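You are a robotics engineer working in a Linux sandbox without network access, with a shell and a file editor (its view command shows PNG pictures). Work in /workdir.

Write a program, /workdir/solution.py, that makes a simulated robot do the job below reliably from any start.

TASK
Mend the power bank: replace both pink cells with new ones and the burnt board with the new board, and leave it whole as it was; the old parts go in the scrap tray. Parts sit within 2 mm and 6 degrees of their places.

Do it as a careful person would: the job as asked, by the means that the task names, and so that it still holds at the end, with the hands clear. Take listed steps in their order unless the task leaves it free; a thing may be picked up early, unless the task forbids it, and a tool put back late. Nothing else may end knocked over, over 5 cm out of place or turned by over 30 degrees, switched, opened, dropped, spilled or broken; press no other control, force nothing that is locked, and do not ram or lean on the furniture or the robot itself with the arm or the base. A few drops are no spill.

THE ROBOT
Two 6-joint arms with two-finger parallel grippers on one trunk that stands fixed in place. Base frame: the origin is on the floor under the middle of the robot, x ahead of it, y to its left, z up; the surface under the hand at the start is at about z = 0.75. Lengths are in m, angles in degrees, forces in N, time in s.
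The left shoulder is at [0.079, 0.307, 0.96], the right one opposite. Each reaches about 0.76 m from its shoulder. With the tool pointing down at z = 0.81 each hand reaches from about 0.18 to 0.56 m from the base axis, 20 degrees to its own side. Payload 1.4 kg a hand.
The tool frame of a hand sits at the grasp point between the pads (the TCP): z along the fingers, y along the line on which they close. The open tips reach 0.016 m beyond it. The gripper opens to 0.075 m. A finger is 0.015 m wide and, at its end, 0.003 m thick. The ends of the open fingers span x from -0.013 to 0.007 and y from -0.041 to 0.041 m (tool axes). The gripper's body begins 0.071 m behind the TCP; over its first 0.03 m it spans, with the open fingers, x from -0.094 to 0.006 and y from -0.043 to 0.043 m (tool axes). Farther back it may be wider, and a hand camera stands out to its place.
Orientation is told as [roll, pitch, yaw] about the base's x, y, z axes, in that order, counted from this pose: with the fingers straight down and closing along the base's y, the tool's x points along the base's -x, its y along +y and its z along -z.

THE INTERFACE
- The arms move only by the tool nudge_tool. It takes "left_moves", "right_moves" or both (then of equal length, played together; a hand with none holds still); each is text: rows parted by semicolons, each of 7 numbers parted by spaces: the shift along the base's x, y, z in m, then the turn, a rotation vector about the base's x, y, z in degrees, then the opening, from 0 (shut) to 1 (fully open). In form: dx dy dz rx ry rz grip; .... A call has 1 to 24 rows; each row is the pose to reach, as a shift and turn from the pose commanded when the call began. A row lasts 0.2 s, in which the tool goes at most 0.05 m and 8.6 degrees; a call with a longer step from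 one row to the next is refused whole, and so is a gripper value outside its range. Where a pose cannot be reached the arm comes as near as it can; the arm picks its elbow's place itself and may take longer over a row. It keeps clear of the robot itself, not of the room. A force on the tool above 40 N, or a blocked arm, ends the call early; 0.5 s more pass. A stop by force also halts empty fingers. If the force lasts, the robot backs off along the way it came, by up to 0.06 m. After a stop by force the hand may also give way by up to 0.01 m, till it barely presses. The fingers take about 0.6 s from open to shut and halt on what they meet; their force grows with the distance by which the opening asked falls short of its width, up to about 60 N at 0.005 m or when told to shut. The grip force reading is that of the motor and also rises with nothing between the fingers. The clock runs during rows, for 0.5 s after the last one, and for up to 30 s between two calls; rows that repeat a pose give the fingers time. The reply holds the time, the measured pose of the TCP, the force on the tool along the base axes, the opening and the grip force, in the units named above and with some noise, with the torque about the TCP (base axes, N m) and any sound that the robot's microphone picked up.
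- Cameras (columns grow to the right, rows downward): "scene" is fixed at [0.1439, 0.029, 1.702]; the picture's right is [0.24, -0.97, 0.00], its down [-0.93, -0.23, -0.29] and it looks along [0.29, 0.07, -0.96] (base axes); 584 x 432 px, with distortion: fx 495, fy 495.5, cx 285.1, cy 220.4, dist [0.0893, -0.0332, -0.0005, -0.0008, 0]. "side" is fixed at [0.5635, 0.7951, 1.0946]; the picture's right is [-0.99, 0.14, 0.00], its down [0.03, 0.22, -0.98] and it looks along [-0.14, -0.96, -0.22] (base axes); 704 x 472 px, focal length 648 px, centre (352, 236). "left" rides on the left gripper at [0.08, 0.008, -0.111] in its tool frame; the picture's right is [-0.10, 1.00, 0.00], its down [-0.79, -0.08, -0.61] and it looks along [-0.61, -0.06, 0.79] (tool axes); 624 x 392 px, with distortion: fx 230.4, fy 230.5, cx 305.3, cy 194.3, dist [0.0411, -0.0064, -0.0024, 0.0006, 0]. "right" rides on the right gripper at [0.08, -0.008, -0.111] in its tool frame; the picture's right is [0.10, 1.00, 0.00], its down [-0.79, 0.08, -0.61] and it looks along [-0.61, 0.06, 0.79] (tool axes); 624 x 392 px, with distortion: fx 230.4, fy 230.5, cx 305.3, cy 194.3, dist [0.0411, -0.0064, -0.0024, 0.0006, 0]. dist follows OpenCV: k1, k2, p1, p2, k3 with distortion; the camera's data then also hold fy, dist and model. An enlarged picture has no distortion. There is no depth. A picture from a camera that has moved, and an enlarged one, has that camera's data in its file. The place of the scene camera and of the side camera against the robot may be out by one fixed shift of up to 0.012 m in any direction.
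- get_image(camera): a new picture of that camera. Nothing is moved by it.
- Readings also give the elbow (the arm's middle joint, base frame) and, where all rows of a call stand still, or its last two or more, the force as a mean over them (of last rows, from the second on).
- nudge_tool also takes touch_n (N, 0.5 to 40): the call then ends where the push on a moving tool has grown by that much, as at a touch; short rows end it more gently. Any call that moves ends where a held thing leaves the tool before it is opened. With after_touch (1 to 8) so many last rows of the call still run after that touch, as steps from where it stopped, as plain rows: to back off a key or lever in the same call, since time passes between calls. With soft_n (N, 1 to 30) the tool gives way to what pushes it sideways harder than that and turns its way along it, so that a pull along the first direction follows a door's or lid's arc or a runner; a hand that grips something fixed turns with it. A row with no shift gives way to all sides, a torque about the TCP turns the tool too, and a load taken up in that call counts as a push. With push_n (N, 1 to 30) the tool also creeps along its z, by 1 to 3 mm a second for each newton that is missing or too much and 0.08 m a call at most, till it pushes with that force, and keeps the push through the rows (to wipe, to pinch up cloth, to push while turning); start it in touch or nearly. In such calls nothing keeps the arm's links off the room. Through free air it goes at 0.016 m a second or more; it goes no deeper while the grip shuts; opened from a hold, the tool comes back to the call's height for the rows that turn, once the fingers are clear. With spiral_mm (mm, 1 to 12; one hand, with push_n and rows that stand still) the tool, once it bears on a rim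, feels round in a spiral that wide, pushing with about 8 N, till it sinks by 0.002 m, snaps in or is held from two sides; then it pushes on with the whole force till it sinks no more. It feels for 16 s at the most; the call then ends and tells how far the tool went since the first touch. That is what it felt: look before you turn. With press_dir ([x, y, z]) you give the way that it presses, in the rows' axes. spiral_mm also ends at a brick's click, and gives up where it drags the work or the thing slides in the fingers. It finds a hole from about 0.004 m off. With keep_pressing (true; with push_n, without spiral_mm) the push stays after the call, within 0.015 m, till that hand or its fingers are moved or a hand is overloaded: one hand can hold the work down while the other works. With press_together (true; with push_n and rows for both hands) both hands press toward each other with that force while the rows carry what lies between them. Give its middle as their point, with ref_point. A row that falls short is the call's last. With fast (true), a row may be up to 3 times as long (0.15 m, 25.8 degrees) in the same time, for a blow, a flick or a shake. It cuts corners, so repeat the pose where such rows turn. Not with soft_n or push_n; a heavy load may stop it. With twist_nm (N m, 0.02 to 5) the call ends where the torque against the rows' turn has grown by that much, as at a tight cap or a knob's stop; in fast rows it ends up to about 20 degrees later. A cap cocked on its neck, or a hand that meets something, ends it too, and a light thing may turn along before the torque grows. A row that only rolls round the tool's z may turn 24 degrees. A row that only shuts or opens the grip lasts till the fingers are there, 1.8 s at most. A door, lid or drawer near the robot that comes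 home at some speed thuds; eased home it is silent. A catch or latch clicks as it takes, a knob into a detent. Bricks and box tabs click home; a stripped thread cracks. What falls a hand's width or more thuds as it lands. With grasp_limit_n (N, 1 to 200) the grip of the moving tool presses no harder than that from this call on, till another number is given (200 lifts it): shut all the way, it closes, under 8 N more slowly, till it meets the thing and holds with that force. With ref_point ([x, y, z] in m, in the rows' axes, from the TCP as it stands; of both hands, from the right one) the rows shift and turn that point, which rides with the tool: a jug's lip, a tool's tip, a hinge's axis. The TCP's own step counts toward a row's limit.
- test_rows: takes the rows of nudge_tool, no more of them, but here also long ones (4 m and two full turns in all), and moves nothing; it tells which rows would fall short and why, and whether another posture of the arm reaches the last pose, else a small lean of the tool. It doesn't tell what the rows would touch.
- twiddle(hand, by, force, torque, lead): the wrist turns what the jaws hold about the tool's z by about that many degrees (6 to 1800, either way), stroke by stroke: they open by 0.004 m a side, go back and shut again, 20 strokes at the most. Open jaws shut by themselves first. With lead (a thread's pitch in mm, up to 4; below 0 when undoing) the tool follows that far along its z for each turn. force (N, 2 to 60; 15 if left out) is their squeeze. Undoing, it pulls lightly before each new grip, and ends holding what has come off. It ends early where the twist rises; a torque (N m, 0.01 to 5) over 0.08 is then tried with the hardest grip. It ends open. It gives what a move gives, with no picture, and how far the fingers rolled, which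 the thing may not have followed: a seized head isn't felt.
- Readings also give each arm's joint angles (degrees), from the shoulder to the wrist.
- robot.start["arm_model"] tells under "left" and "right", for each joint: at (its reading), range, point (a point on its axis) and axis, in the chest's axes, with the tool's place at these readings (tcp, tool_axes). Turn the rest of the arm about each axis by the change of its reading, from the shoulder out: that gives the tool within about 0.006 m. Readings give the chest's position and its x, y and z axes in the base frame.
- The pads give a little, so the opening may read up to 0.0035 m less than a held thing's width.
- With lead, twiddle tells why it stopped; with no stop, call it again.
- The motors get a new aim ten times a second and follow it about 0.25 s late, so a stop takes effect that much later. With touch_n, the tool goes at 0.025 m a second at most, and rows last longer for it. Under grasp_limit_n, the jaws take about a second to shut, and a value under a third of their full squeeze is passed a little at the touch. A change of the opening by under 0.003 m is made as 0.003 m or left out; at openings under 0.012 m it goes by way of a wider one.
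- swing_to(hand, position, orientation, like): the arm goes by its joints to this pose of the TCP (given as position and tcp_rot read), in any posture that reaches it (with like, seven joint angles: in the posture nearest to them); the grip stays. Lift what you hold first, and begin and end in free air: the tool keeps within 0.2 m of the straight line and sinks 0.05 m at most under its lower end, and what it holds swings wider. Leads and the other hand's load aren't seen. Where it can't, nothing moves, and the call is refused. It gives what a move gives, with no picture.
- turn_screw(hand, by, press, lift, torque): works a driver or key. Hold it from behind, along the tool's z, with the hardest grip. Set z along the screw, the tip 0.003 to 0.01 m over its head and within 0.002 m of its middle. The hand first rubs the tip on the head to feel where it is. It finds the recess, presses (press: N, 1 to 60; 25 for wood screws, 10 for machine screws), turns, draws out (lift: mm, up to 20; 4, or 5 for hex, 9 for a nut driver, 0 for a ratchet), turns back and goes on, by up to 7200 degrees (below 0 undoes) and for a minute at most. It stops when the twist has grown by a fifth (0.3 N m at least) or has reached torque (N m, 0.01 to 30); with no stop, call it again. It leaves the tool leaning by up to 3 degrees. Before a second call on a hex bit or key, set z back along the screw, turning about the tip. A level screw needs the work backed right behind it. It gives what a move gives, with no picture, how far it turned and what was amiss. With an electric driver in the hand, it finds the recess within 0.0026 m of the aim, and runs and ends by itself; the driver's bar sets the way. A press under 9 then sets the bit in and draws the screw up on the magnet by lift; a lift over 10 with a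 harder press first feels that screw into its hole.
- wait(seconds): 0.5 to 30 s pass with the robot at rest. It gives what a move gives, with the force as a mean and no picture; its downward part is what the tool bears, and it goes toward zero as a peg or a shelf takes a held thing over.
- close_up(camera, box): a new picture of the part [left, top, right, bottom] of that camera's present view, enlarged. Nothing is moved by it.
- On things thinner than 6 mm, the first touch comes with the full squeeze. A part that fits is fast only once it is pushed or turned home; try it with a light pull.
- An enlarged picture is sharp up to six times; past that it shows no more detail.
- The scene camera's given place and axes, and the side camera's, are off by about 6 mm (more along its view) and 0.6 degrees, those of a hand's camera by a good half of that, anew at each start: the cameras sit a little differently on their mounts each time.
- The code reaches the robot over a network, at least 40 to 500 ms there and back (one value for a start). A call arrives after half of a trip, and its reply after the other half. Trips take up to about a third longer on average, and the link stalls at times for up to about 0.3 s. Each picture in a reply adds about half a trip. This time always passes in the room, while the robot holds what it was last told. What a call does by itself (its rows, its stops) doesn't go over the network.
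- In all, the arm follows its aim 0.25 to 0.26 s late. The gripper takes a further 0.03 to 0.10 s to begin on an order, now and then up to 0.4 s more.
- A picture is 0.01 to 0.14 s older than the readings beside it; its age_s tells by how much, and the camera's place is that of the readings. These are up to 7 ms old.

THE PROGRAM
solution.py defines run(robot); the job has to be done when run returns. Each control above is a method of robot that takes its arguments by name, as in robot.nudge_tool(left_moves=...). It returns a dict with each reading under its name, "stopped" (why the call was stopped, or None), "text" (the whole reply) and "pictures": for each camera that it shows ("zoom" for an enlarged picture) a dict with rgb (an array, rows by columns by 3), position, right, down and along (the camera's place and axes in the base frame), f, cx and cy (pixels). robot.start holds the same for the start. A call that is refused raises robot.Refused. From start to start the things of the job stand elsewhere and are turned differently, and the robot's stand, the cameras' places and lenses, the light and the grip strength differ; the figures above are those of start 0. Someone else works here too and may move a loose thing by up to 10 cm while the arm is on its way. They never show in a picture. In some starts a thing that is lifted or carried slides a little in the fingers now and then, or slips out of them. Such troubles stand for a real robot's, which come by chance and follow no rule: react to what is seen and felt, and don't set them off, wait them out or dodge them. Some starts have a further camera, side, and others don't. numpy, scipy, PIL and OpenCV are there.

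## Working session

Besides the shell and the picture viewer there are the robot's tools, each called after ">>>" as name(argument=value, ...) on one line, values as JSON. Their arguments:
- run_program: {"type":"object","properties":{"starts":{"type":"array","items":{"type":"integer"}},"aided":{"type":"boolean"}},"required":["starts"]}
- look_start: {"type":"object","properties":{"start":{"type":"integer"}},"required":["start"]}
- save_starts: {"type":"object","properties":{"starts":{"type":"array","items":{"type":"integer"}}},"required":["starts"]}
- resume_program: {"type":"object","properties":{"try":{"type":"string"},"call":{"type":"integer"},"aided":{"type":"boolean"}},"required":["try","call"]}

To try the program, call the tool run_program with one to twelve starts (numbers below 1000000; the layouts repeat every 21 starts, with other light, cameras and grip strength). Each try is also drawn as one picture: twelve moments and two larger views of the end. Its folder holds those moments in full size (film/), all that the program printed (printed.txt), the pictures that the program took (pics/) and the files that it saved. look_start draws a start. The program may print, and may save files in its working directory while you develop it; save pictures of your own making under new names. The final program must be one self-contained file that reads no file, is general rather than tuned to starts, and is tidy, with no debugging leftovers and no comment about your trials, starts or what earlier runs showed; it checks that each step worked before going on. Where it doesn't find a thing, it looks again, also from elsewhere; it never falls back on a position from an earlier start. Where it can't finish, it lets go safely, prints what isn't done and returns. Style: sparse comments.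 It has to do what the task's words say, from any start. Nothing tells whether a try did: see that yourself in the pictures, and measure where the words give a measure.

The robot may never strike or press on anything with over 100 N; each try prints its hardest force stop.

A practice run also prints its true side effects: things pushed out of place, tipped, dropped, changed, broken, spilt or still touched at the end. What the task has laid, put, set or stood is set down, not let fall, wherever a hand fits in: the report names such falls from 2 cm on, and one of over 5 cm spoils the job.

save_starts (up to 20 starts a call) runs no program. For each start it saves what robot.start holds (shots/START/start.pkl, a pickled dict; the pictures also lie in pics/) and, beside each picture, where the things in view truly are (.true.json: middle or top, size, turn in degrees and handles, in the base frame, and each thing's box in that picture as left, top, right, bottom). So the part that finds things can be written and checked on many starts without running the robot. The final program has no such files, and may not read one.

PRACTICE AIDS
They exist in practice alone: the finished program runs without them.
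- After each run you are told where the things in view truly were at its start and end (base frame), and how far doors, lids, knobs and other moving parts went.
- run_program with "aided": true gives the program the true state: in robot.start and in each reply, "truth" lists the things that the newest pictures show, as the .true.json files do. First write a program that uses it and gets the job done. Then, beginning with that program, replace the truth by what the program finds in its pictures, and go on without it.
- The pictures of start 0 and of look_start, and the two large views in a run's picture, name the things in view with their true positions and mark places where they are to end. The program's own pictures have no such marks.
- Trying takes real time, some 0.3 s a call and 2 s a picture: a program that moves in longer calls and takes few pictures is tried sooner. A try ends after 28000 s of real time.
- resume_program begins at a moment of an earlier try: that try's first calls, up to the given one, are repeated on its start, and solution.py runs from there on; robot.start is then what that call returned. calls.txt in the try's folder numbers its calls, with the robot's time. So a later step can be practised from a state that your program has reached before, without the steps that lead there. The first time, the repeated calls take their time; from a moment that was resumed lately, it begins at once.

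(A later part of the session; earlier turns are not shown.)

View /workdir/v/a.png

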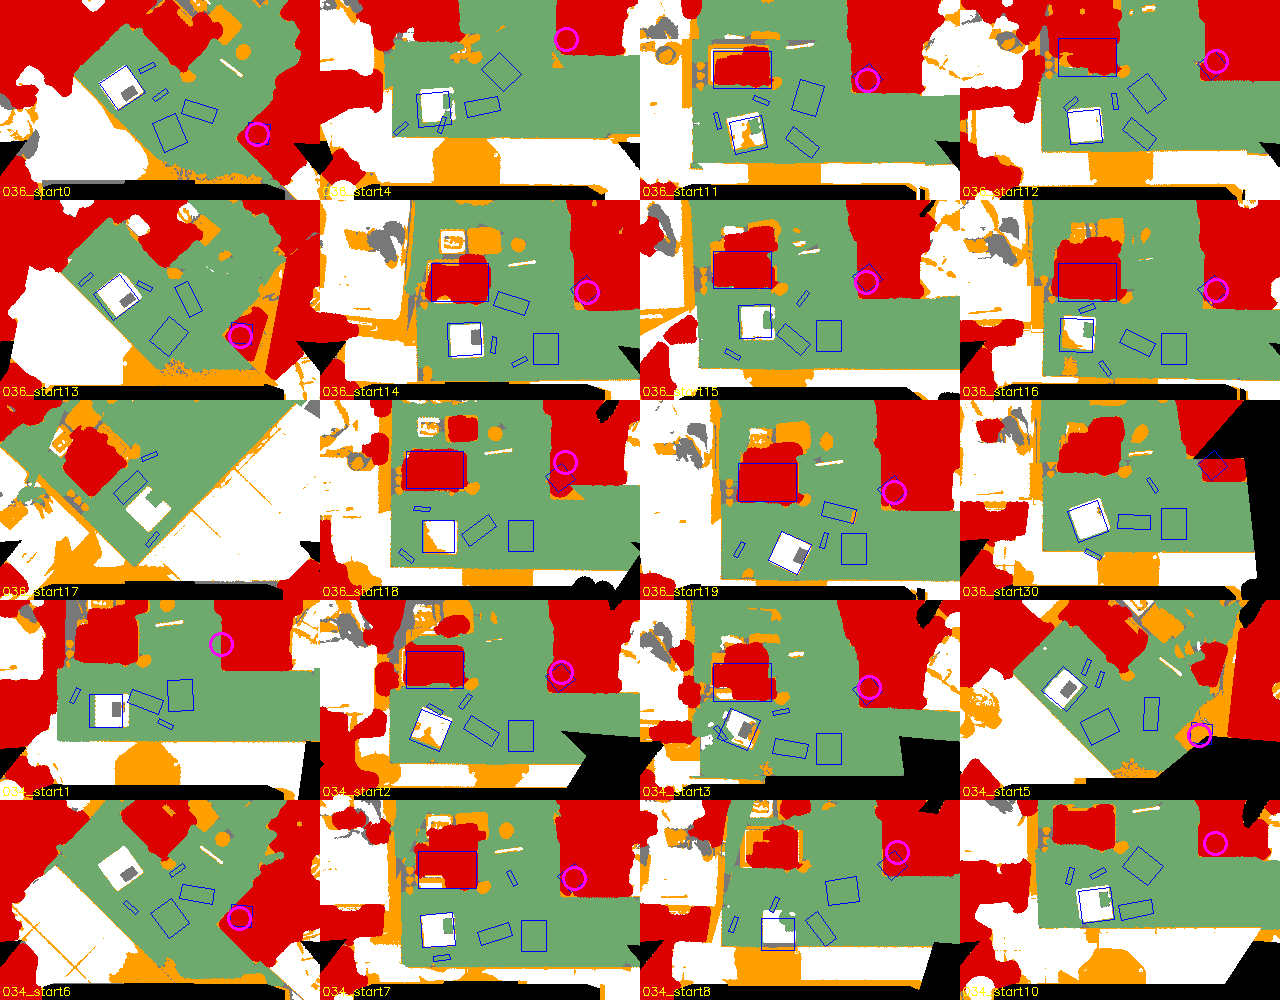

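```bash
cd /workdir && wc -l src/* && cat src/i_job.py
```

```text
  152 src/a_geom.py
  290 src/b_arm.py
  314 src/c_vision.py
   94 src/d_shapes.py
  102 src/e_colour.py
  265 src/f_sight.py
  244 src/g_room.py
  221 src/h_plan.py
  455 src/i_job.py
 2137 total


# ---------------------------------------------------------------- the job

WHOLE = (0.17, 0.76), (-0.38, 0.45)
LOOKOUTS = np.array([(5, -20, 88, 84, 90, 100), (30, -15, 88, 84, 90, 0), (35, -15, 88, 84, 90, 100)], float)


class Job:
    def __init__(self, robot):
        self.sight = Sight(robot)
        self.room = Room(self.sight)
        self.planner = Planner(self.sight, self.room)
        self.case, self.link, self.arms = self.sight.case, self.sight.link, self.planner.arms
        self.tray = Thing("scrap tray", "tray", TRAY)
        self.lid, self.clip = Thing("lid", "lid", LID), Thing("cell clip", "clip", CLIP)
        self.old = {"left cell": Thing("pink cell", "cell", OLD_CELL), "right cell": Thing("pink cell", "cell", OLD_CELL),
                    "board": Thing("burnt board", "board", OLD_BOARD)}
        self.new = {"left cell": Thing("new cell", "cell", NEW_CELL), "right cell": Thing("new cell", "cell", NEW_CELL),
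                    "board": Thing("new board", "board", NEW_BOARD)}
        for seat, part in {"lid": self.lid, "clip": self.clip, **self.old}.items():
            part.rides(self.case, SEATS[seat], seat)
            self.sight.things.append(part)
        self.home = self.station = self.holder = self.attempt = None
        self.fitted, self.setbacks = [], 0
        self.finger_views = dict.fromkeys(HANDS, 0)

    # ---- getting about

    def go(self, arm, q):
        arm.glide(list(self.room.way(arm, q) - arm.error))

    def park(self, arm):
        if not arm.load and np.abs(arm.aim - PARK).max() > 3:
            self.go(arm, PARK + arm.error)

    def travel(self, arm, T):
        other = self.planner.other(arm)
        if other is not self.holder:
            self.park(other)
        self.go(arm, ik(arm.hand, T))

    def study_fingers(self, arm):
        if not arm.load and self.finger_views[arm.hand] < 3:
            self.finger_views[arm.hand] += self.sight.see_fingers(arm)

    # ---- finding things

    def survey(self):
        for arm in self.arms:
            arm.settle()
            self.study_fingers(arm)
            arm.glide([np.r_[arm.joints[0], PARK[1:5], arm.joints[5]]])
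        for arm in self.arms:
            arm.opening = 25
            arm.glide([PARK])
            self.study_fingers(arm)
        scene = self.sight.overview("scene")
        if not self.sight.spot(scene, self.case, WHOLE):
            self.find(self.case)
        wanted = [self.tray, *self.new.values()]
        for thing in wanted:
            self.sight.spot(scene, thing, WHOLE)
        views = [scene]
        for arm in self.arms:
            views.append(self.sight.overview(arm.hand))
            arm.glide([LOOKOUTS[0]])
            for thing in (self.case, self.tray):
                if not thing.lost and self.sight.lens(arm.hand).shows(self.sight.where(thing)[:3, 3], 20):
                    self.sight.look(arm.hand, thing)
            view = self.sight.overview(arm.hand)
            for thing in wanted:
                if thing.lost:
                    self.sight.spot(view, thing, WHOLE)
            arm.glide([PARK])
        for view in views:
            view.T = self.sight.placed(view.camera, view.given)
        self.room.chart(scene)
        self.room.seek_bottle(views)

    def viewpoints(self):
        """Cameras to look with, one after another: as they stand, with the arms out of the way, then from elsewhere."""
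        yield from (arm.hand for arm in self.arms if arm.T[2, 3] < 1.0)
        for arm in self.arms:
            self.park(arm)
        yield "scene"
        for q, arm in itertools.product(LOOKOUTS, self.arms):
            if not arm.load:
                arm.glide([q])
                yield arm.hand
                arm.glide([PARK])

    def find(self, thing):
        windows = [WHOLE]
        if thing in self.sight.things:
            windows.insert(0, [(v - 0.16, v + 0.16) for v in self.sight.where(thing)[:2, 3]])
        for window in windows:
            for camera in self.viewpoints():
                if self.sight.spot(self.sight.overview(camera), thing, window):
                    return
        raise Trouble("the %s cannot be found" % thing.name)

    def check(self, arm, thing, stray=0.2):
        if not self.sight.look(arm.hand, thing, stray):
            raise Missing(thing)

    # ---- single steps

    def approach(self, arm, goal, watch):
        """Come to 30 mm over goal(), which follows what the hand's camera learns of the thing watched."""
        self.attempt = arm, goal()
        if arm.load:
            heights = [44, 30] if watch else [30]
        else:
            heights = [110, 60, 30] if self.sight.doubt(arm.hand, watch) > 7 * MM else [60, 30]
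        self.travel(arm, arm.above(goal(), heights[0]))
        self.study_fingers(arm)
        for height in heights:
            if height != heights[0]:
                arm.move(arm.above(goal(), height))
            if watch:
                self.check(arm, watch, 3 if height == heights[0] else 0.3)
        if norm(gap(goal(), self.attempt[1])[:3]) > 0.03:
            raise Trouble("the %s has been moved" % watch.name)

    def descend(self, arm, goal, watch, stops, looks=()):
        """Creep down until the hand bears on something; returns how many mm it is then over goal()."""
        for height in stops:
            arm.creep(arm.above(goal(), height))
            if arm.force[2] < -5.5:
                break
            if height in looks:
                self.sight.look(arm.hand, watch)
        return gap(arm.T, goal())[2] / MM

    def rise(self, arm, height):
        arm.move(arm.above(arm.T, height))

    def close_on(self, arm, thing, leg):
        """Grip a thing; returns its pose in the tool's frame."""
        watch = thing.base if thing.seat else thing

        def goal():
            return self.sight.where(thing) @ leg.roll @ leg.grasp

        opening, width = GRIPS[thing.kind][3:]
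        arm.opening = opening
        self.approach(arm, goal, watch)
        self.descend(arm, goal, watch, (23, 17, 11, 7, 4, 2, 0), (17, 7))
        for _ in range(3):
            if norm(gap(goal(), arm.T)[:3]) > 1.2 * MM and arm.force[2] > -5.5:
                arm.creep(goal())
        if gap(arm.T, goal())[2] > 3 * MM:
            raise Trouble("the fingers do not get down beside the %s" % thing.name)
        in_hand = inv(arm.T) @ self.sight.where(thing) @ leg.roll
        arm.grip(0)
        if not -3 < arm.width - width < 4:
            arm.grip(opening)
            raise Trouble("the fingers missed the %s" % thing.name)
        return nudged(inv(leg.grasp), gap(in_hand, inv(leg.grasp)) * (1, 0, 1, 0, 1, 0))

    def check_load(self, arm):
        thing = arm.load
        return self.sight.measure_held(self.sight.snap(arm.hand, apply(self.sight.where(thing), thing.shape.corners), 0.008), thing)

    def pick_up(self, thing, leg):
        in_hand = self.close_on(leg.arm, thing, leg)
        thing.taken(leg.arm, in_hand)
        self.rise(leg.arm, 30)
        self.check_load(leg.arm)

    def lean_on(self, arm, spot):
        """Rest the shut fingertips on a spot of the case."""
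        def goal():
            return self.sight.where(self.case) @ spot

        arm.opening = 0
        self.approach(arm, goal, self.case)
        if self.descend(arm, goal, self.case, (18, 9, 3, -2, -5)) > 8:
            raise Trouble("something is in the way of the fingertips")

    def hold_case(self, arm, hold, newtons):
        self.lean_on(arm, hold)
        self.holder = arm
        arm.press(newtons)
        if abs(gap(arm.T, self.sight.where(self.case) @ hold)[2]) > 0.015:
            raise Trouble("the hand missed the end of the case")

    def let_case_go(self):
        arm, self.holder = self.holder, None
        if arm:
            arm.relax()
            self.rise(arm, 18)
            self.park(arm)

    def empty_seats(self):
        return len(SEATS) - sum(part.seat is not None for part in self.sight.things)

    def pull_out(self, part, leg):
        arm, holder = leg.arm, self.planner.other(leg.arm)
        self.hold_case(holder, leg.hold, HOLD_N[part.kind] + 3 * self.setbacks)
        in_hand = self.close_on(arm, part, leg)
        start, aim, held_at = arm.T, fk(arm.hand, arm.aim), holder.T
        for lift in range(8, 81, 8):
            arm.glide([ik(arm.hand, arm.above(aim, lift))])
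            risen, popped = gap(arm.T, start)[2], self.link.unsnapped > self.empty_seats()
            if risen > (0.01 if popped else 0.02):
                break
        case_down = popped or gap(holder.T, held_at)[2] < 1.5 * MM
        if risen < 0.01 or not case_down or arm.width < GRIPS[part.kind][4] - 5:
            arm.glide([ik(arm.hand, aim)], 0.012)
            arm.grip(GRIPS[part.kind][3])
            raise Trouble("the %s did not come loose" % part.name)
        part.taken(arm, in_hand)
        self.link.unsnapped = max(self.link.unsnapped, self.empty_seats())
        arm.move(arm.above(start, 36))
        self.let_case_go()
        self.check_load(arm)

    def release(self, arm):
        """Open a little with no force on the thing held."""
        arm.relax()
        arm.grip(arm.width + 10)

    def set_down(self, thing, target, base=None):
        arm = thing.arm
        offset = inv(self.sight.where(base)) @ target if base else target

        def goal():
            return (self.sight.where(base) @ offset if base else target) @ inv(thing.in_hand)

        self.approach(arm, goal, base)
        if self.descend(arm, goal, base, (20, 12, 6, 2, -2, -4)) > min(7 + 5 * self.setbacks, 22):
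            raise Trouble("something is in the way of the %s" % thing.name)
        for _ in range(3):
            height = arm.T[2, 3]
            arm.press(4)
            if arm.T[2, 3] > height - 1.5 * MM:
                break
        else:
            raise Trouble("nothing bears the %s there" % thing.name)
        T = self.sight.where(thing)
        self.release(arm)
        if base:
            thing.rides(base, inv(self.sight.where(base)) @ T)
        else:
            self.sight.note(thing, flat(*T[:2, 3], target[2, 3], yaw_of(T)), sigmas(2, 0.5, 0.3, 2))
        self.rise(arm, 50)
        if not base:
            self.check(arm, thing)

    def push_home(self, arm, unsnapped):
        """Press harder and harder until fewer catches than so many are open."""
        for newtons in (6, 12, 18, 25):
            if self.link.unsnapped < unsnapped:
                break
            arm.press(newtons)
        return self.link.unsnapped < unsnapped

    def put_in(self, part, seat):
        arm = part.arm
        for shift in (0, -1.2, 1.2):
            def goal():
                return self.sight.where(self.case) @ shifted(SEATS[seat], (shift * MM, 0, 0)) @ inv(part.in_hand)

            if shift == 0:
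                self.approach(arm, goal, self.case)
            else:
                arm.move(arm.above(goal(), 28))
                self.check(arm, self.case, 1)
            unsnapped = self.link.unsnapped
            height = self.descend(arm, goal, self.case, (24, 19, 14, 10, 7, 4, 1, -2), (19, 10))
            if height < 8 and self.push_home(arm, unsnapped):
                break
            arm.relax()
        else:
            raise Trouble("the %s does not snap in" % part.name)
        grasp = inv(part.in_hand)
        self.release(arm)
        part.rides(self.case, SEATS[seat], seat)
        self.fitted.append(part)
        self.sight.look(arm.hand, self.case, 1)
        for height in (6, 45):
            arm.move(arm.above(self.sight.where(part) @ grasp, height))
        self.check(arm, self.case, 1)

    def push_again(self, part):
        arm, spot = self.planner.push(part)
        unsnapped = self.link.unsnapped
        self.lean_on(arm, spot)
        self.push_home(arm, unsnapped)
        arm.relax()
        self.rise(arm, 50)
        self.fitted.remove(part)

    # ---- what to do next

    def carry(self, thing, poses, costs=np.zeros(1), seat=None, base=None, aside=False):
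        """Do the next part of bringing a thing to one of the poses; True once it is there."""
        leg = self.planner.leg(thing, poses, costs, seat is not None, aside)
        if thing.seat:
            self.pull_out(thing, leg)
        elif not thing.arm:
            self.pick_up(thing, leg)
        elif leg.last and seat:
            self.put_in(thing, seat)
            return True
        else:
            self.set_down(thing, leg.target, base if leg.last else None)
            return leg.last
        return False

    def to_seat(self, part, seat, aside=False):
        return self.carry(part, (self.sight.where(self.case) @ SEATS[seat])[None], seat=seat, aside=aside)

    def lay_aside(self, thing):
        here = self.sight.where(thing)
        poses, costs = self.planner.spots(thing, 1500, lambda poses: 20 * apart(poses, here), 0.01)
        self.carry(thing, poses, costs + 20 * apart(poses, here))

    def known(self, *things):
        for thing in things:
            if thing.lost:
                self.find(thing)
                if thing in self.old.values():
                    self.book_scrap(thing)

    def book_scrap(self, part):
        """An old part that lies within the tray's walls is where it belongs."""
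        tray, T = self.sight.where(self.tray), self.sight.where(part)
        if outline_gap(T[:3, 3], tray, TRAY.low, TRAY.high) < -5 * MM:
            part.rides(self.tray, inv(tray) @ T)

    def step(self):
        """Take the next step; False when none is left."""
        load = next((arm.load for arm in self.arms if arm.load), None)
        if load and self.setbacks >= 3:
            self.lay_aside(load)
            return True
        self.known(self.case)
        seats = [seat for seat in self.old if self.old[seat].base is not self.tray or not self.new[seat].seat]
        covers = [part for part in (self.lid, self.clip) if part.seat or part.arm]
        loose = [part for part in self.fitted if self.link.unsnapped > self.empty_seats() and (part is self.lid or not self.lid.seat)]
        if self.station is None and not load and not loose:
            self.choose_station(seats)
        if loose and not load:
            self.push_again(loose[-1])
        elif self.station is not None:
            if self.carry(self.case, self.station[None]):
                self.station = None
        elif seats and covers:
            self.to_seat(covers[0], covers[0].kind, aside=True)
        elif seats and self.old[seats[0]].base is not self.tray:
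            parts = [self.old[seat] for seat in seats]
            self.known(self.tray, parts[0])
            if parts[0].base is not self.tray:
                self.carry(parts[0], *self.planner.in_tray(parts, self.tray), base=self.tray)
        elif seats:
            self.known(self.new[seats[0]])
            self.to_seat(self.new[seats[0]], seats[0])
        elif not (self.clip.seat and self.lid.seat):
            part = self.lid if self.clip.seat else self.clip
            self.known(part)
            self.to_seat(part, part.kind)
        elif self.home is not None:
            if self.carry(self.case, self.home[None]):
                self.home = None
        else:
            return False
        return True

    def choose_station(self, seats):
        """Decide whether the case has to be shifted for the work that is left."""
        pulls = {part.seat: part for part in (self.lid, self.clip, *self.old.values()) if part.seat and seats}
        if pulls:
            self.station = self.planner.station(pulls, 13 if self.lid.seat else 25)
        elif self.setbacks and not self.lid.seat:
            self.station = self.planner.station({"lid": self.lid}, 25)
        if self.home is None and self.station is not None:
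            self.home = self.sight.where(self.case)

    def recover(self):
        """After a step that failed: take note of what has fallen, and lift the hands off the work."""
        if self.attempt:
            self.room.shunned.append(self.attempt)
        for arm in self.arms:
            thing = arm.load
            if thing and arm.width < thing.width - 5:
                T = self.sight.where(thing)
                self.sight.note(thing, flat(*T[:2, 3], thing.rest, yaw_of(T)), sigmas(40, 3, 3, 30))
                thing.lost = True
        for arm in self.arms:
            if arm is not self.holder and arm.T[2, 3] < TABLE + 0.07:
                with contextlib.suppress(Trouble):
                    if arm.force[2] < -4:
                        arm.relax()
                    self.rise(arm, 40)
        with contextlib.suppress(Trouble):
            self.let_case_go()

    def work(self):
        failures = 0
        for _ in range(120):
            self.attempt = None
            try:
                if not self.step():
                    return
                self.setbacks = 0
            except Trouble as trouble:
                print("Setback:", trouble)
                failures += 1
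                self.setbacks += 1
                self.recover()
                if failures == 20 or self.setbacks == 7:
                    raise
        raise Trouble("the work does not come to an end")

    def let_go(self, arm):
        """Lay down what a hand still holds: on free mat if that can be done, else right below."""
        for _ in range(3):
            try:
                if arm.load:
                    self.lay_aside(arm.load)
            except Trouble:
                self.recover()
        if arm.load:
            start = arm.T
            floor = shifted(start, UP * (TABLE - start[2, 3]))
            self.descend(arm, lambda: floor, None, np.arange((start[2, 3] - TABLE) / MM, 0, -6))
            self.release(arm)
            arm.load.freed()
            self.rise(arm, 50)

    def undone(self):
        wants = [(part.base is self.tray, "the %s is not in the scrap tray" % part.name) for part in self.old.values()]
        wants += [(part.seat, "the %s is not in its place" % part.name) for part in (*self.new.values(), self.clip, self.lid)]
        wants += [(self.link.unsnapped <= self.empty_seats(), "a part was not heard to snap home"),
                  (self.home is None, "the power bank is not back where it lay")]
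        return [words for done, words in wants if not done]

    def mend(self):
        try:
            self.survey()
            self.work()
        except Trouble as trouble:
            print("Giving up:", trouble)
        for deed, arm in itertools.product((self.let_go, self.park), self.arms):
            with contextlib.suppress(Trouble):
                deed(arm)
        undone = self.undone()
        print("Not done: %s." % "; ".join(undone) if undone else "The power bank is mended.")


def run(robot):
    Job(robot).mend()
```

```bash
cd /workdir && cat src/g_room.py src/h_plan.py
```

```text
# ---------------------------------------------------------------- room to move

BENCH, STEP = ((0.1, 0.9), (-0.64, 0.64)), 4 * MM
MAT, WHITE, OTHER, UNSEEN = range(4)
CHEST = block((-150, 172), (-400, 400), (800, 898))
# Balls that fill the hand: x, y, z, radius and the gap each likes to keep, in mm. A finger's y counts from its pad.
FINGER = np.array([(-1, 1.5, 12, 4, 5), (-1, 2.5, 3, 5.5, 5), (-12, 2.5, 4, 5.5, 5), (-2, 3.5, -10, 7, 6),
                   (-23, 3.5, -8, 7, 6), (-5, 6, -26, 10, 8), (-33, 6, -22, 10, 8), (-8, 10, -44, 13, 12),
                   (-45, 10, -36, 13, 12), (-10, 11, -60, 14, 15), (-45, 11, -58, 14, 15), (-78, 11, -56, 14, 15)])
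PALM = np.array([(x, y, -84, 21, 20) for x in (-76, -44, -12) for y in (-30, 0, 30)]
                + [(-40, 0, -120, 32, 20), (-44, 0, -166, 45, 20), (20, 0, -105, 18, 20), (52, 0, -110, 18, 20),
                   (90, 0, -119, 25, 20)])
FINGERS = 2 * len(FINGER)


def balls(hand, q, opening):
    """Centres, radii and wanted gaps of the balls that fill an arm, for each posture."""
    T, places, axes = links(hand, q)
    finger = FINGER + (0, opening / 2, 0, 0, 0)
    own = np.vstack([finger, finger * (1, -1, 1, 1, 1), PALM]) * MM
    wrist = [places[..., 4, :] + side * 0.05 * axes[..., 4, :] for side in (1, -1)]
    limbs = [places[..., i, :] * (1 - t) + places[..., i + 1, :] * t for i in (1, 2) for t in (0.4, 0.6, 0.8, 1.0)]
    centres = np.concatenate([apply(T, own[:, :3]), np.stack(wrist + limbs, -2)], -2)
    return centres, np.r_[own[:, 3], [0.035] * 2, [0.045] * 8], np.r_[own[:, 4], [0.02] * 10]


def squeeze(gaps, wanted):
    """Cost of the tightest gap: 0 with room to spare, 4 at a touch, and 2 more for each mm of overlap."""
    return (4 * ramp(gaps / wanted, 1, 0) ** 2 + 2 * np.maximum(0, -gaps) / MM).max(-1)


def column_gap(level, rise):
    """Distance to an upright body, from the signed distances to its outline and to its top."""
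    return np.hypot(np.maximum(level, 0), np.maximum(rise, 0)) + np.minimum(np.maximum(level, rise), 0)


def outline_gap(P, T, low, high):
    """Level signed distance to a box that lies about flat at T."""
    d = np.abs((P[..., :2] - T[:2, 3]) @ turn(2, yaw_of(T))[:2, :2] - (low + high)[:2] / 2) - (high - low)[:2] / 2
    return column_gap(d[..., 0], d[..., 1])


def footprint(shape, margin=0.0):
    """Points over a shape's plan, with a margin on the sides where the fingers go."""
    low, high = shape.low - (0, margin, 0), shape.high + (0, margin, 0)
    xs, ys = (np.linspace(low[i], high[i], 2 + int((high[i] - low[i]) / 0.017)) for i in (0, 1))
    return np.array([(x, y, 0) for x in xs for y in ys])


def clash(first, second):
    """Cost of nearness for each posture of one arm's balls against each of another's."""
    (A, a, wanted_a), (B, b, wanted_b) = first, second
    square = (A * A).sum(-1)[:, None, :, None] + (B * B).sum(-1)[:, None, :] - 2 * (A[:, None] @ B.transpose(0, 2, 1))
    wanted = wanted_a[:, None] + wanted_b
    gaps = np.sqrt(np.maximum(square, 0)) - a[:, None] - b - ramp(wanted, 0.012, 0.04) * 0.016
    return squeeze(gaps.reshape(len(A), len(B), -1), wanted.ravel() * 0.6)


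def wide(mask, width):
    """The parts of a mask that are at least so wide."""
    disc = cv2.getStructuringElement(cv2.MORPH_ELLIPSE, (round(width / STEP) | 1,) * 2)
    return cv2.morphologyEx(mask.astype(np.uint8), cv2.MORPH_OPEN, disc) > 0


def signed_gap(mask):
    inside, outside = (cv2.distanceTransform(m.astype(np.uint8), cv2.DIST_L2, 5) for m in (mask, ~mask))
    return np.clip(outside - inside, -200, 200) * STEP


def hull_of(mask):
    filled = np.zeros(mask.shape, np.uint8)
    return cv2.fillConvexPoly(filled, cv2.convexHull(np.argwhere(mask)[:, ::-1].astype(np.int32)), 1) > 0


class Room:
    """The bench as the cameras show it: bare mat, clutter, what lies beyond, and the tall bottle."""

    def __init__(self, sight):
        self.sight = sight
        self.ground = grid(*BENCH, TABLE, STEP)
        self.bare = self.brink = self.bottle = None
        self.charts, self.layers, self.shunned = [], [], []

    def chart(self, view):
        """Label an overview that was just taken; the things that are tracked count as bare mat."""
        r, b, light = np.moveaxis(tones(cv2.GaussianBlur(view.rgb, (0, 0), 1.3)) - view.mat, -1, 0)
        labels = np.full(r.shape, OTHER, np.uint8)
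        labels[HUES["white"](r, b, light) > 0.5] = WHITE
        shade = np.clip(-light, 0, 1)
        labels[(np.hypot(r + 0.02 * shade, b - 0.03 * shade) < 0.075) & (light > -1.1) & (light < 0.45)] = MAT

        def cover(corners, label):
            ahead = corners[(corners - view.eye) @ view.T[:3, 2] > 0.01]
            if len(ahead) > 2:
                outline = cv2.convexHull(np.clip(view.project(ahead), -9000, 9000).round().astype(np.int32))
                cv2.fillConvexPoly(labels, outline, label)

        for thing, T in self.lying([]):
            spans = np.c_[thing.shape.low / MM - 6, thing.shape.high / MM + (6, 6, 0)]
            cover(apply(T, block(*spans).corners), MAT)
        for arm in self.sight.arms.values():
            if view.camera == arm.hand:
                for solid in finger_shape(round(arm.width)).at(arm.T)[:-1]:
                    cover(np.vstack([solid.corners + 4 * MM * d for d in np.r_[np.eye(3), -np.eye(3)]]), UNSEEN)
                continue
            for centre, radius in zip(*balls(arm.hand, arm.q, arm.width)[:2]):
                if view.shows(centre, -200):
                    size = (radius + 0.02) * view.f[0] / ((centre - view.eye) @ view.T[:3, 2])
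                    cv2.circle(labels, tuple(int(v) for v in view.project(centre)), int(size), UNSEEN, -1)
        self.charts.append((view, labels))

    def labelled(self, height):
        """For each overview: what it shows behind each place at a height over the bench."""
        P = self.ground + height * UP
        layers = []
        for view, labels in self.charts:
            u = np.clip(self.sight.place(view).project(P).round().astype(int), 0, view.size - 1)
            seen = view.shows(P) & ~CHEST.hides(view.eye, P.reshape(-1, 3)).reshape(P.shape[:2])
            layers.append(np.where(seen, labels[u[..., 1], u[..., 0]], UNSEEN))
        return np.array(layers)

    def refresh(self):
        """Lay the labels onto the bench, by the latest knowledge of the cameras."""
        def open_mat(labels):
            return wide(~wide(labels != MAT, 0.012), 0.028)

        layers = self.labelled(0)
        seen = layers != UNSEEN
        bare = np.array([open_mat(labels) for labels in layers])
        regions, _ = ndimage.label(np.where(seen[0], bare[0], bare.any(0)) | (bare.sum(0) > 2))
        if not regions.any():
            raise Trouble("the bench is not to be seen")
        mat = regions == 1 + np.bincount(regions.ravel())[1:].argmax()
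        bench = hull_of(mat)
        aisle = hull_of(mat | ((self.ground[..., 0] < 0.17) & (np.abs(self.ground[..., 1]) < 0.4)))
        plates = 2 * sum(wide(~wide(labels != WHITE, 0.03), 0.04) for labels in layers) >= seen.sum(0)
        seen_through = sum(wide(labels == MAT, 0.02) for labels in self.labelled(0.055))
        doubtful = ~mat & ~plates & (bench | ~aisle) & (seen_through < 2)
        bulky = ndimage.binary_dilation(wide(doubtful, 0.085), iterations=6, mask=wide(doubtful, 0.03))
        self.layers = [(signed_gap(bench & ~mat & seen.any(0)), 0.006, 0.3), (signed_gap(bulky), 0.072, 0.6),
                       (signed_gap(~aisle) + 0.02, 0.17, 0.06)]
        self.bare, self.brink = -signed_gap(mat), -signed_gap(bench)
        votes = sum(ndimage.gaussian_filter(bottle_votes(view, self.ground), 3) for view, _ in self.charts)
        votes = votes * (self.bare < 0.02) * (self.ground[..., 0] > 0.2)
        self.bottle = self.ground.reshape(-1, 3)[votes.argmax()] if votes.max() > 0.15 else None

    def at(self, layer, P):
        index = np.moveaxis((P[..., :2] - self.ground[0, 0, :2]) / STEP, -1, 0)
        return ndimage.map_coordinates(layer, index, order=1, mode="nearest")

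    def lying(self, skip):
        """The things on the bench, with their poses."""
        return [(thing, self.sight.where(thing)) for thing in self.sight.things
                if not (thing.arm or thing.lost or thing.seat or thing in skip)]

    def boxes(self, skip):
        """Pose, corners and top of each box that the things on the bench fill."""
        return [(T, low, high, T[2, 3] + high[2]) for thing, T in self.lying(skip) for low, high in thing.shape.bulk]

    def crowding(self, P, radius, wanted, skip=(), extra=()):
        """Cost of each set of balls against the bench and all that stands on it."""
        bottom = P[..., 2] - radius
        cost = squeeze(bottom - TABLE, np.where(radius > 0.015, wanted, 0.5 * MM))
        cost += squeeze(CHEST.distance(P) - radius, wanted)
        low = (bottom < TABLE + 0.1).reshape(-1, len(radius)).any(0)
        if low.any():
            Q = P[..., low, :]
            cost += np.max([0 * cost] + [squeeze(column_gap(outline_gap(Q, *box), Q[..., 2] - top) - radius[low], wanted[low])
                                         for *box, top in itertools.chain(self.boxes(skip), extra)], axis=0)
        for layer, height, weight in self.layers:
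            cost += weight * squeeze(column_gap(self.at(layer, P), P[..., 2] - TABLE - height) - radius, wanted)
        if self.bottle is not None:
            level = np.linalg.norm(P[..., :2] - self.bottle[:2], axis=-1)
            gaps = np.minimum(column_gap(level - 0.055, P[..., 2] - 1.02), column_gap(level - 0.03, P[..., 2] - 1.07))
            cost += 2 * squeeze(gaps - radius, 0.03)
        return cost

    def cost(self, arm, T, opening, skip=(), extra=()):
        """How awkward each of these tool poses is for an arm, leaving the other arm aside."""
        poses = T.reshape(-1, 4, 4)
        q = ik(arm.hand, poses)
        cost = posture_cost(q - arm.error)
        for who, failed in self.shunned:
            cost += 8 * (who is arm) * ramp(np.linalg.norm((poses - failed) / (0.25, 0.25, 0.25, 0.02), axis=(1, 2)), 1.5, 0.5)
        fair = np.flatnonzero(cost < 60)
        for some in np.array_split(fair, 1 + len(fair) // 2000):
            if len(some):
                cost[some] += self.crowding(*balls(arm.hand, q[some], opening), skip, extra)
        return cost.reshape(T.shape[:-2])

    def leaning(self, arm, T, newtons, extra=()):
        """Cost of bearing down on the case with shut fingers at each of these poses."""
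        q = arm.joints_for(T)
        aim = q + bend(arm.hand, q, -newtons * UP)
        P, radius, _ = balls(arm.hand, aim, 0)
        return (self.cost(arm, T, 0, [self.sight.case], extra) + (overshoot(arm.hand, q, aim) / 0.085) ** 4
                + posture_cost(aim) / 4 + squeeze(CHEST.distance(P) - radius, 0.01))

    def berth(self, thing, poses, wanted=0.03):
        """Cost of laying a thing at each of these poses on the mat."""
        P = apply(poses, footprint(thing.shape))
        gaps = self.at(self.bare, P)
        for other, T in self.lying([thing]):
            gaps = np.minimum(gaps, outline_gap(P, T, other.shape.low, other.shape.high))
        return squeeze(gaps - 6 * MM, wanted) + squeeze(self.at(self.brink, P) - 0.015, 0.05)

    def way(self, arm, end):
        """The postures along the freest way from where an arm stands to the posture end."""
        start, other = arm.q, next(a for a in self.sight.arms.values() if a is not arm)
        t = np.linspace(0, 1, 25)

        def paths(vias, rise):
            knots = np.array([start, *vias, end])
            spans = np.r_[0, np.cumsum(np.abs(np.diff(knots, axis=0)).max(1) + 5)]
            q = np.stack([np.interp(t * spans[-1], spans, column) for column in knots.T], -1)
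            T = fk(arm.hand, q)
            T[:, 2, 3] = np.interp(t * spans[-1], spans, fk(arm.hand, knots)[:, 2, 3]) + rise * ramp(0.5 - abs(t - 0.5), 0, 0.2)
            return ik(arm.hand, T)

        def best(options):
            q = np.array([paths(*option) for option in options])
            T = fk(arm.hand, q)
            body = balls(arm.hand, q.reshape(-1, 6), max(arm.width, arm.opening))
            cost = self.crowding(*body) + clash(body, balls(other.hand, other.q[None], other.width))[:, 0]
            cost = cost.reshape(len(q), -1) + 0.4 * posture_cost(q - arm.error)
            total = np.abs(np.diff(q, axis=1)).max(2).sum(1) / 150
            if arm.load:
                P = apply(T @ arm.load.in_hand, arm.load.shape.corners)
                cost += self.crowding(P, np.zeros(P.shape[-2]), np.full(P.shape[-2], 0.015))
                total += 15 * T[..., 2, 3].max(1)
            i = (total + cost.max(1) + 3 * cost.mean(1)).argmin()
            return q[i], cost[i].max() - cost[i, [0, -1]].max(), options[i]

        high = [np.r_[q[0], PARK[1:5], q[5]] for q in (start, end)]
        path, excess, option = best([([], rise) for rise in (0, 0.02, 0.05, 0.1)] + [(high[:1], 0), (high[1:], 0), (high, 0)])
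        if excess > 2:
            random = np.random.default_rng(0)
            vias = start + random.uniform(0, 1, (80, 6)) * (end - start) + random.normal(0, 14, (80, 6))
            path, excess, _ = best([option] + [([via], 0) for via in vias])
        if excess > 40:
            raise Trouble("the %s arm has no free way" % arm.hand)
        return path[1:]


# ---------------------------------------------------------------- choosing hands, grips and places

# Per kind, in mm: where the fingertips take it along x, how much that shifts with the hand turned about,
# the height of their lowest corner, the opening to come in with, and the width between the pads.
GRIPS = {"case": (8, 0, 2.5, 73, 57), "lid": (0, 0, 6, 75, 57), "clip": (0, 0, 7, 64, 50),
         "cell": (0, -5, -3.2, 31, 17), "board": (-0.5, 2.5, 3.3, 56, 43)}
# Where to push a part home with a fingertip: x and z in mm.
PUSHES = {"lid": (0, 17.6), "clip": (0, 13.9), "cell": (-18, 9), "board": (6.5, 6)}
HOLD_N = {"lid": 18, "clip": 18, "cell": 18, "board": 23}
TILTS = np.array([-40, -35, -30, -25, -18, -10, 0, 10, 20])
HOPELESS = 45


def fingertips(x, z, orientation):
    return pose((x * MM, 0, z * MM)) @ orientation @ DOWN @ pose((0, 0, -TIP * MM))


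def grasps(kind):
    """Tool poses in a thing's frame with their costs; in the first half the camera is on the side of -x."""
    x, shift, low = GRIPS[kind][:3]
    poses = [fingertips(x + side * shift, low + max(-4 * math.sin(tilt * DEG), 6 * math.sin(tilt * DEG)),
                        turn(2, 90 - 90 * side) @ turn(1, tilt)) for side in (1, -1) for tilt in TILTS]
    return np.array(poses), np.tile(((TILTS + 18) / 14) ** 2, 2)


def holds():
    """Ways to lean the shut fingers on the dark end of the case, with their costs."""
    ways = [(bearing, lean, roll) for bearing in range(-90, 91, 30) for lean in (5, 15, 25, 35, 45, 55)
            for roll in (90, -90, 180, 0) if roll or lean <= 35]
    return (np.array([fingertips(48, 27, turn(2, b) @ turn(1, lean) @ turn(2, roll)) for b, lean, roll in ways]),
            np.array([(b / 70) ** 2 + ((lean - 30) / 22) ** 2 + (abs(roll) != 90) for b, lean, roll in ways]))


def overlap(part, poses, other, T):
    """Cost of laying a part at each of these poses with another at T."""
    gaps = outline_gap(apply(poses, footprint(part.shape, 8 * MM)), T, other.shape.low, other.shape.high)
    return np.minimum(squeeze(gaps, 6 * MM), 20)


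def apart(poses, T):
    return np.linalg.norm(poses[..., :2, 3] - T[:2, 3], axis=-1)


def reach(poses, options):
    """A quick cost of reaching a thing at each pose, with the best of these arms, their grasps and the grasps' costs."""
    return np.min([(posture_cost(arm.joints_for(poses[:, None] @ G[best])) + cost[best]).min(1)
                   for arm, G, cost, *_ in options for best in [np.argsort(cost)[:8]]], axis=0)


class Leg:
    """One carry: which arm, its grasp and the roll of a cell under it, where to, and how the other arm holds the case."""

    def __init__(self, cost, arm, grasp, roll, target, last, hold):
        self.cost, self.arm, self.grasp, self.roll = cost, arm, grasp, roll
        self.target, self.last, self.hold = target, last, hold


class Planner:
    def __init__(self, sight, room):
        self.sight, self.room, self.case = sight, room, sight.case
        self.arms = list(sight.arms.values())
        self.holds, self.hold_costs = holds()

    def other(self, arm):
        return self.arms[arm is self.arms[0]]

    def table(self, arm, thing, poses, G, skip=(), slack=None):
        """Cost of each grasp of a thing at each of its poses."""
        opening, width = GRIPS[thing.kind][3:]
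        return self.room.cost(arm, poses[:, None] @ G, opening if slack is None else min(opening, width + slack), [thing, *skip])

    def pulls(self, arm, thing, seat, C, G):
        """Cost of pulling a part out of the case at C with each grasp, and the best hold for it."""
        holder, T = self.other(arm), C @ SEATS[seat]
        cost = self.table(arm, thing, T[None], G, [self.case])[0]
        cost[(G[:, 0, 0] > 0) | (G[:, 0, 2] < -0.01)] += 2 * HOPELESS
        choice = np.zeros(len(G), int)
        fair = np.flatnonzero(cost < HOPELESS)
        rising = (T, thing.shape.low, thing.shape.high, TABLE + 0.06)
        holding = self.hold_costs + self.room.leaning(holder, C @ self.holds, HOLD_N[thing.kind], [rising]) if len(fair) else []
        some = np.argsort(holding)[:35]
        for i in fair:
            worker = balls(arm.hand, ik(arm.hand, np.array([shifted(T @ G[i], UP * h) for h in (0, 0.03, 0.06)])), GRIPS[thing.kind][3])
            total = holding[some] + clash(worker, balls(holder.hand, ik(holder.hand, C @ self.holds[some]), 0)).max(0)
            cost[i] += total.min()
            choice[i] = some[total.argmin()]
        return cost, self.holds[choice]

    def spots(self, thing, count, rank, wanted=0.03, pitch=0.02, yaws=24):
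        """Good poses for a thing on the bare mat, with their costs; rank is a quick further cost to sift them by."""
        P = grid((0.22, 0.64), (-0.26, 0.36), TABLE + (thing.kind == "cell") * 9 * MM, pitch).reshape(-1, 3)
        P = P[self.room.at(self.room.bare, P) > min(-thing.shape.low[:2])]
        poses = flat(P[:, :1], P[:, 1:2], P[:, 2:], np.arange(0, 360, 360 / yaws)).reshape(-1, 4, 4)
        cost = self.room.berth(thing, poses, wanted)
        keep = np.flatnonzero(cost < HOPELESS / 2)
        if not len(keep):
            raise Trouble("there is no room for the %s" % thing.name)
        keep = keep[np.argsort(cost[keep] + rank(poses[keep]) + np.random.default_rng(0).uniform(0, 4, len(keep)))[:count]]
        return poses[keep], cost[keep]

    def push(self, part):
        """The arm, and its pose on the case, for pushing a part home with the fingertips."""
        ways = list(itertools.product(range(0, 360, 30), (0, -15, -30)))
        spots = SEATS[part.seat] @ np.array([fingertips(*PUSHES[part.kind], turn(2, b) @ turn(1, tilt)) for b, tilt in ways])
        costs = np.array([self.room.leaning(arm, self.sight.where(self.case) @ spots, 22) for arm in self.arms])
        costs += [(wrap(b) / 120) ** 2 + ((tilt + 12) / 15) ** 2 for b, tilt in ways]
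        i, k = np.unravel_index(costs.argmin(), costs.shape)
        return self.arms[i], spots[k]

    def tray_poses(self, part, tray):
        """Poses for a part on the floor of the tray, their costs, and the costs of reaching them."""
        T = self.sight.where(tray)
        P = grid((-0.032, 0.033), (-0.044, 0.045), 0.004 + (part.kind == "cell") * 9 * MM, 0.008).reshape(-1, 3)
        poses = T @ flat(P[:, :1], P[:, 1:2], P[:, 2:], np.arange(0, 360, 15)).reshape(-1, 4, 4)
        room = -outline_gap(apply(poses, footprint(part.shape)), T, tray.shape.low, tray.shape.high).max(-1) - 9 * MM
        poses, cost = poses[room > 0], squeeze(room[room > 0, None], 5 * MM)
        for other in self.sight.things:
            if other.base is tray:
                cost += overlap(part, poses, other, self.sight.where(other))
        chance = np.random.default_rng(0).uniform(0, 8, len(cost))
        some = np.argsort(cost + chance)[:600]
        G, liking = (a[::2] for a in grasps(part.kind))
        access = np.min([(self.table(arm, part, poses[some], G, (), 10) + liking).min(1) for arm in self.arms], axis=0)
        best = np.argsort((cost + chance)[some] + access)[:180]
        return poses[some[best]], cost[some[best]], access[best]

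    def in_tray(self, parts, tray):
        """Poses in the tray for the first of these parts, with costs that leave room for the rest."""
        options = [self.tray_poses(part, tray) for part in parts]
        total = np.zeros([len(poses) for poses, _, _ in options], np.float32)
        for i, (poses, cost, access) in enumerate(options):
            total += np.expand_dims(cost + access * (i > 0), [k for k in range(len(parts)) if k != i])
            for j in range(i):
                table = np.array([overlap(parts[i], poses, parts[j], T) for T in options[j][0]])
                total += np.expand_dims(table, [k for k in range(len(parts)) if k not in (i, j)])
        cost = total.reshape(len(total), -1).min(1)
        return options[0][0], cost - cost.min()

    def leg(self, thing, poses, costs, seat=False, aside=False):
        """The first carry on the cheapest way to one of the poses, directly or by way of the mat."""
        self.room.refresh()
        G, liking = grasps(thing.kind)
        rolls = turn(0, np.array([0, -10, 10, -20, 20] if thing.kind == "cell" else [0]))
        rolling = np.array([0, 1, 1, 4, 4][:len(rolls)])
        if not seat:
            poses, costs = (poses[:, None] @ rolls[:3]).reshape(-1, 4, 4), (costs[:, None] + rolling[:3]).ravel()

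        def finish(arm, G):
            cost = self.table(arm, thing, poses, G, [self.case] if seat else [], 10) + costs[:, None]
            return cost + seat * (3 * (G[:, 0, 0] > 0) + 40 * np.maximum(0, -G[:, 0, 2]))

        firsts = []
        if thing.arm:
            firsts.append((thing.arm, inv(thing.in_hand)[None], np.zeros(1), rolls[:1], [None]))
        for arm in self.arms if not thing.arm else []:
            if thing.seat:
                cost, hold = self.pulls(arm, thing, thing.seat, self.sight.where(self.case), G)
                firsts.append((arm, G, cost + liking, rolls[[0] * len(G)], hold))
            else:
                cost = self.table(arm, thing, self.sight.where(thing) @ rolls, G) + rolling[:, None]
                firsts.append((arm, G, cost.min(0) + liking, rolls[cost.argmin(0)], [None] * len(G)))

        def cheapest(targets, onward, last):
            legs = []
            for arm, first, cost, roll, hold in firsts:
                fair = np.flatnonzero(cost <= min(cost.min() + 15, 2 * HOPELESS))
                if len(fair) and len(targets):
                    total = onward(arm, first[fair]) + cost[fair]
                    m, k = np.unravel_index(total.argmin(), total.shape)
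                    legs.append(Leg(total[m, k], arm, first[fair[k]], roll[fair[k]], targets[m], last, hold[fair[k]]))
            return legs

        legs = [] if aside else cheapest(poses, finish, True)
        if min([leg.cost for leg in legs], default=math.inf) > 12:
            seconds = [(arm, G, finish(arm, G).min(0) + liking) for arm in self.arms]
            spots, berth = self.spots(thing, 500, lambda P: reach(P, firsts) + reach(P, seconds) + 8 * apart(P, poses[0]))
            berth += 8 * apart(spots, poses[0]) + (0 if aside else 9)
            berth += np.min([(self.table(arm, thing, spots, G) + cost).min(1) for arm, G, cost in seconds], axis=0)
            legs += cheapest(spots, lambda arm, G: self.table(arm, thing, spots, G, (), 10) + berth[:, None], False)
        leg = min(legs, key=lambda leg: leg.cost, default=None)
        if leg is None or leg.cost > 2 * HOPELESS:
            raise Trouble("no hand can take the %s where it has to go" % thing.name)
        return leg

    def station_cost(self, C, parts):
        """Cost of the hardest of these parts, given by seat, with the case at C."""
        return max(min((self.pulls(arm, part, seat, C, G)[0] + liking).min() for arm in self.arms)
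                   for seat, part in parts.items() for G, liking in [grasps(part.kind)])

    def station(self, parts, bearable):
        """A better place for the case, if the parts are hard to get at where it lies."""
        self.room.refresh()
        here = self.sight.where(self.case)
        present = self.station_cost(here, parts)
        if present < bearable:
            return None
        G, liking = grasps("case")
        carriers = [(arm, G, self.table(arm, self.case, here[None], G)[0] + liking) for arm in self.arms]

        def moving(poses):
            return reach(poses, carriers) / 2 + 10 * apart(poses, here) + 2 * (1 - poses[:, :3, 0] @ here[:3, 0])

        poses, cost = self.spots(self.case, 4000, moving, 0.015, 0.015, 36)
        cost += moving(poses)
        least = cost + np.min([
            np.mean([posture_cost(arm.joints_for(poses @ SEATS[seat] @ grasps(part.kind)[0][4]))
                     for seat, part in parts.items()], axis=0)
            + (posture_cost(self.other(arm).joints_for(poses[:, None] @ self.holds[::5])) + self.hold_costs[::5]).min(1)
            for arm in self.arms], axis=0)
        best, tried = (present - 5, None), []
        for i in np.argsort(least):
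            if len(tried) == 25 or least[i] > best[0]:
                break
            if all(norm(gap(poses[i], T) * (1, 1, 0, 0, 0, 0.08)) > 0.025 for T in tried):
                tried.append(poses[i])
                total = cost[i] + self.station_cost(poses[i], parts)
                if total < best[0]:
                    best = total, poses[i]
        return best[1]
```

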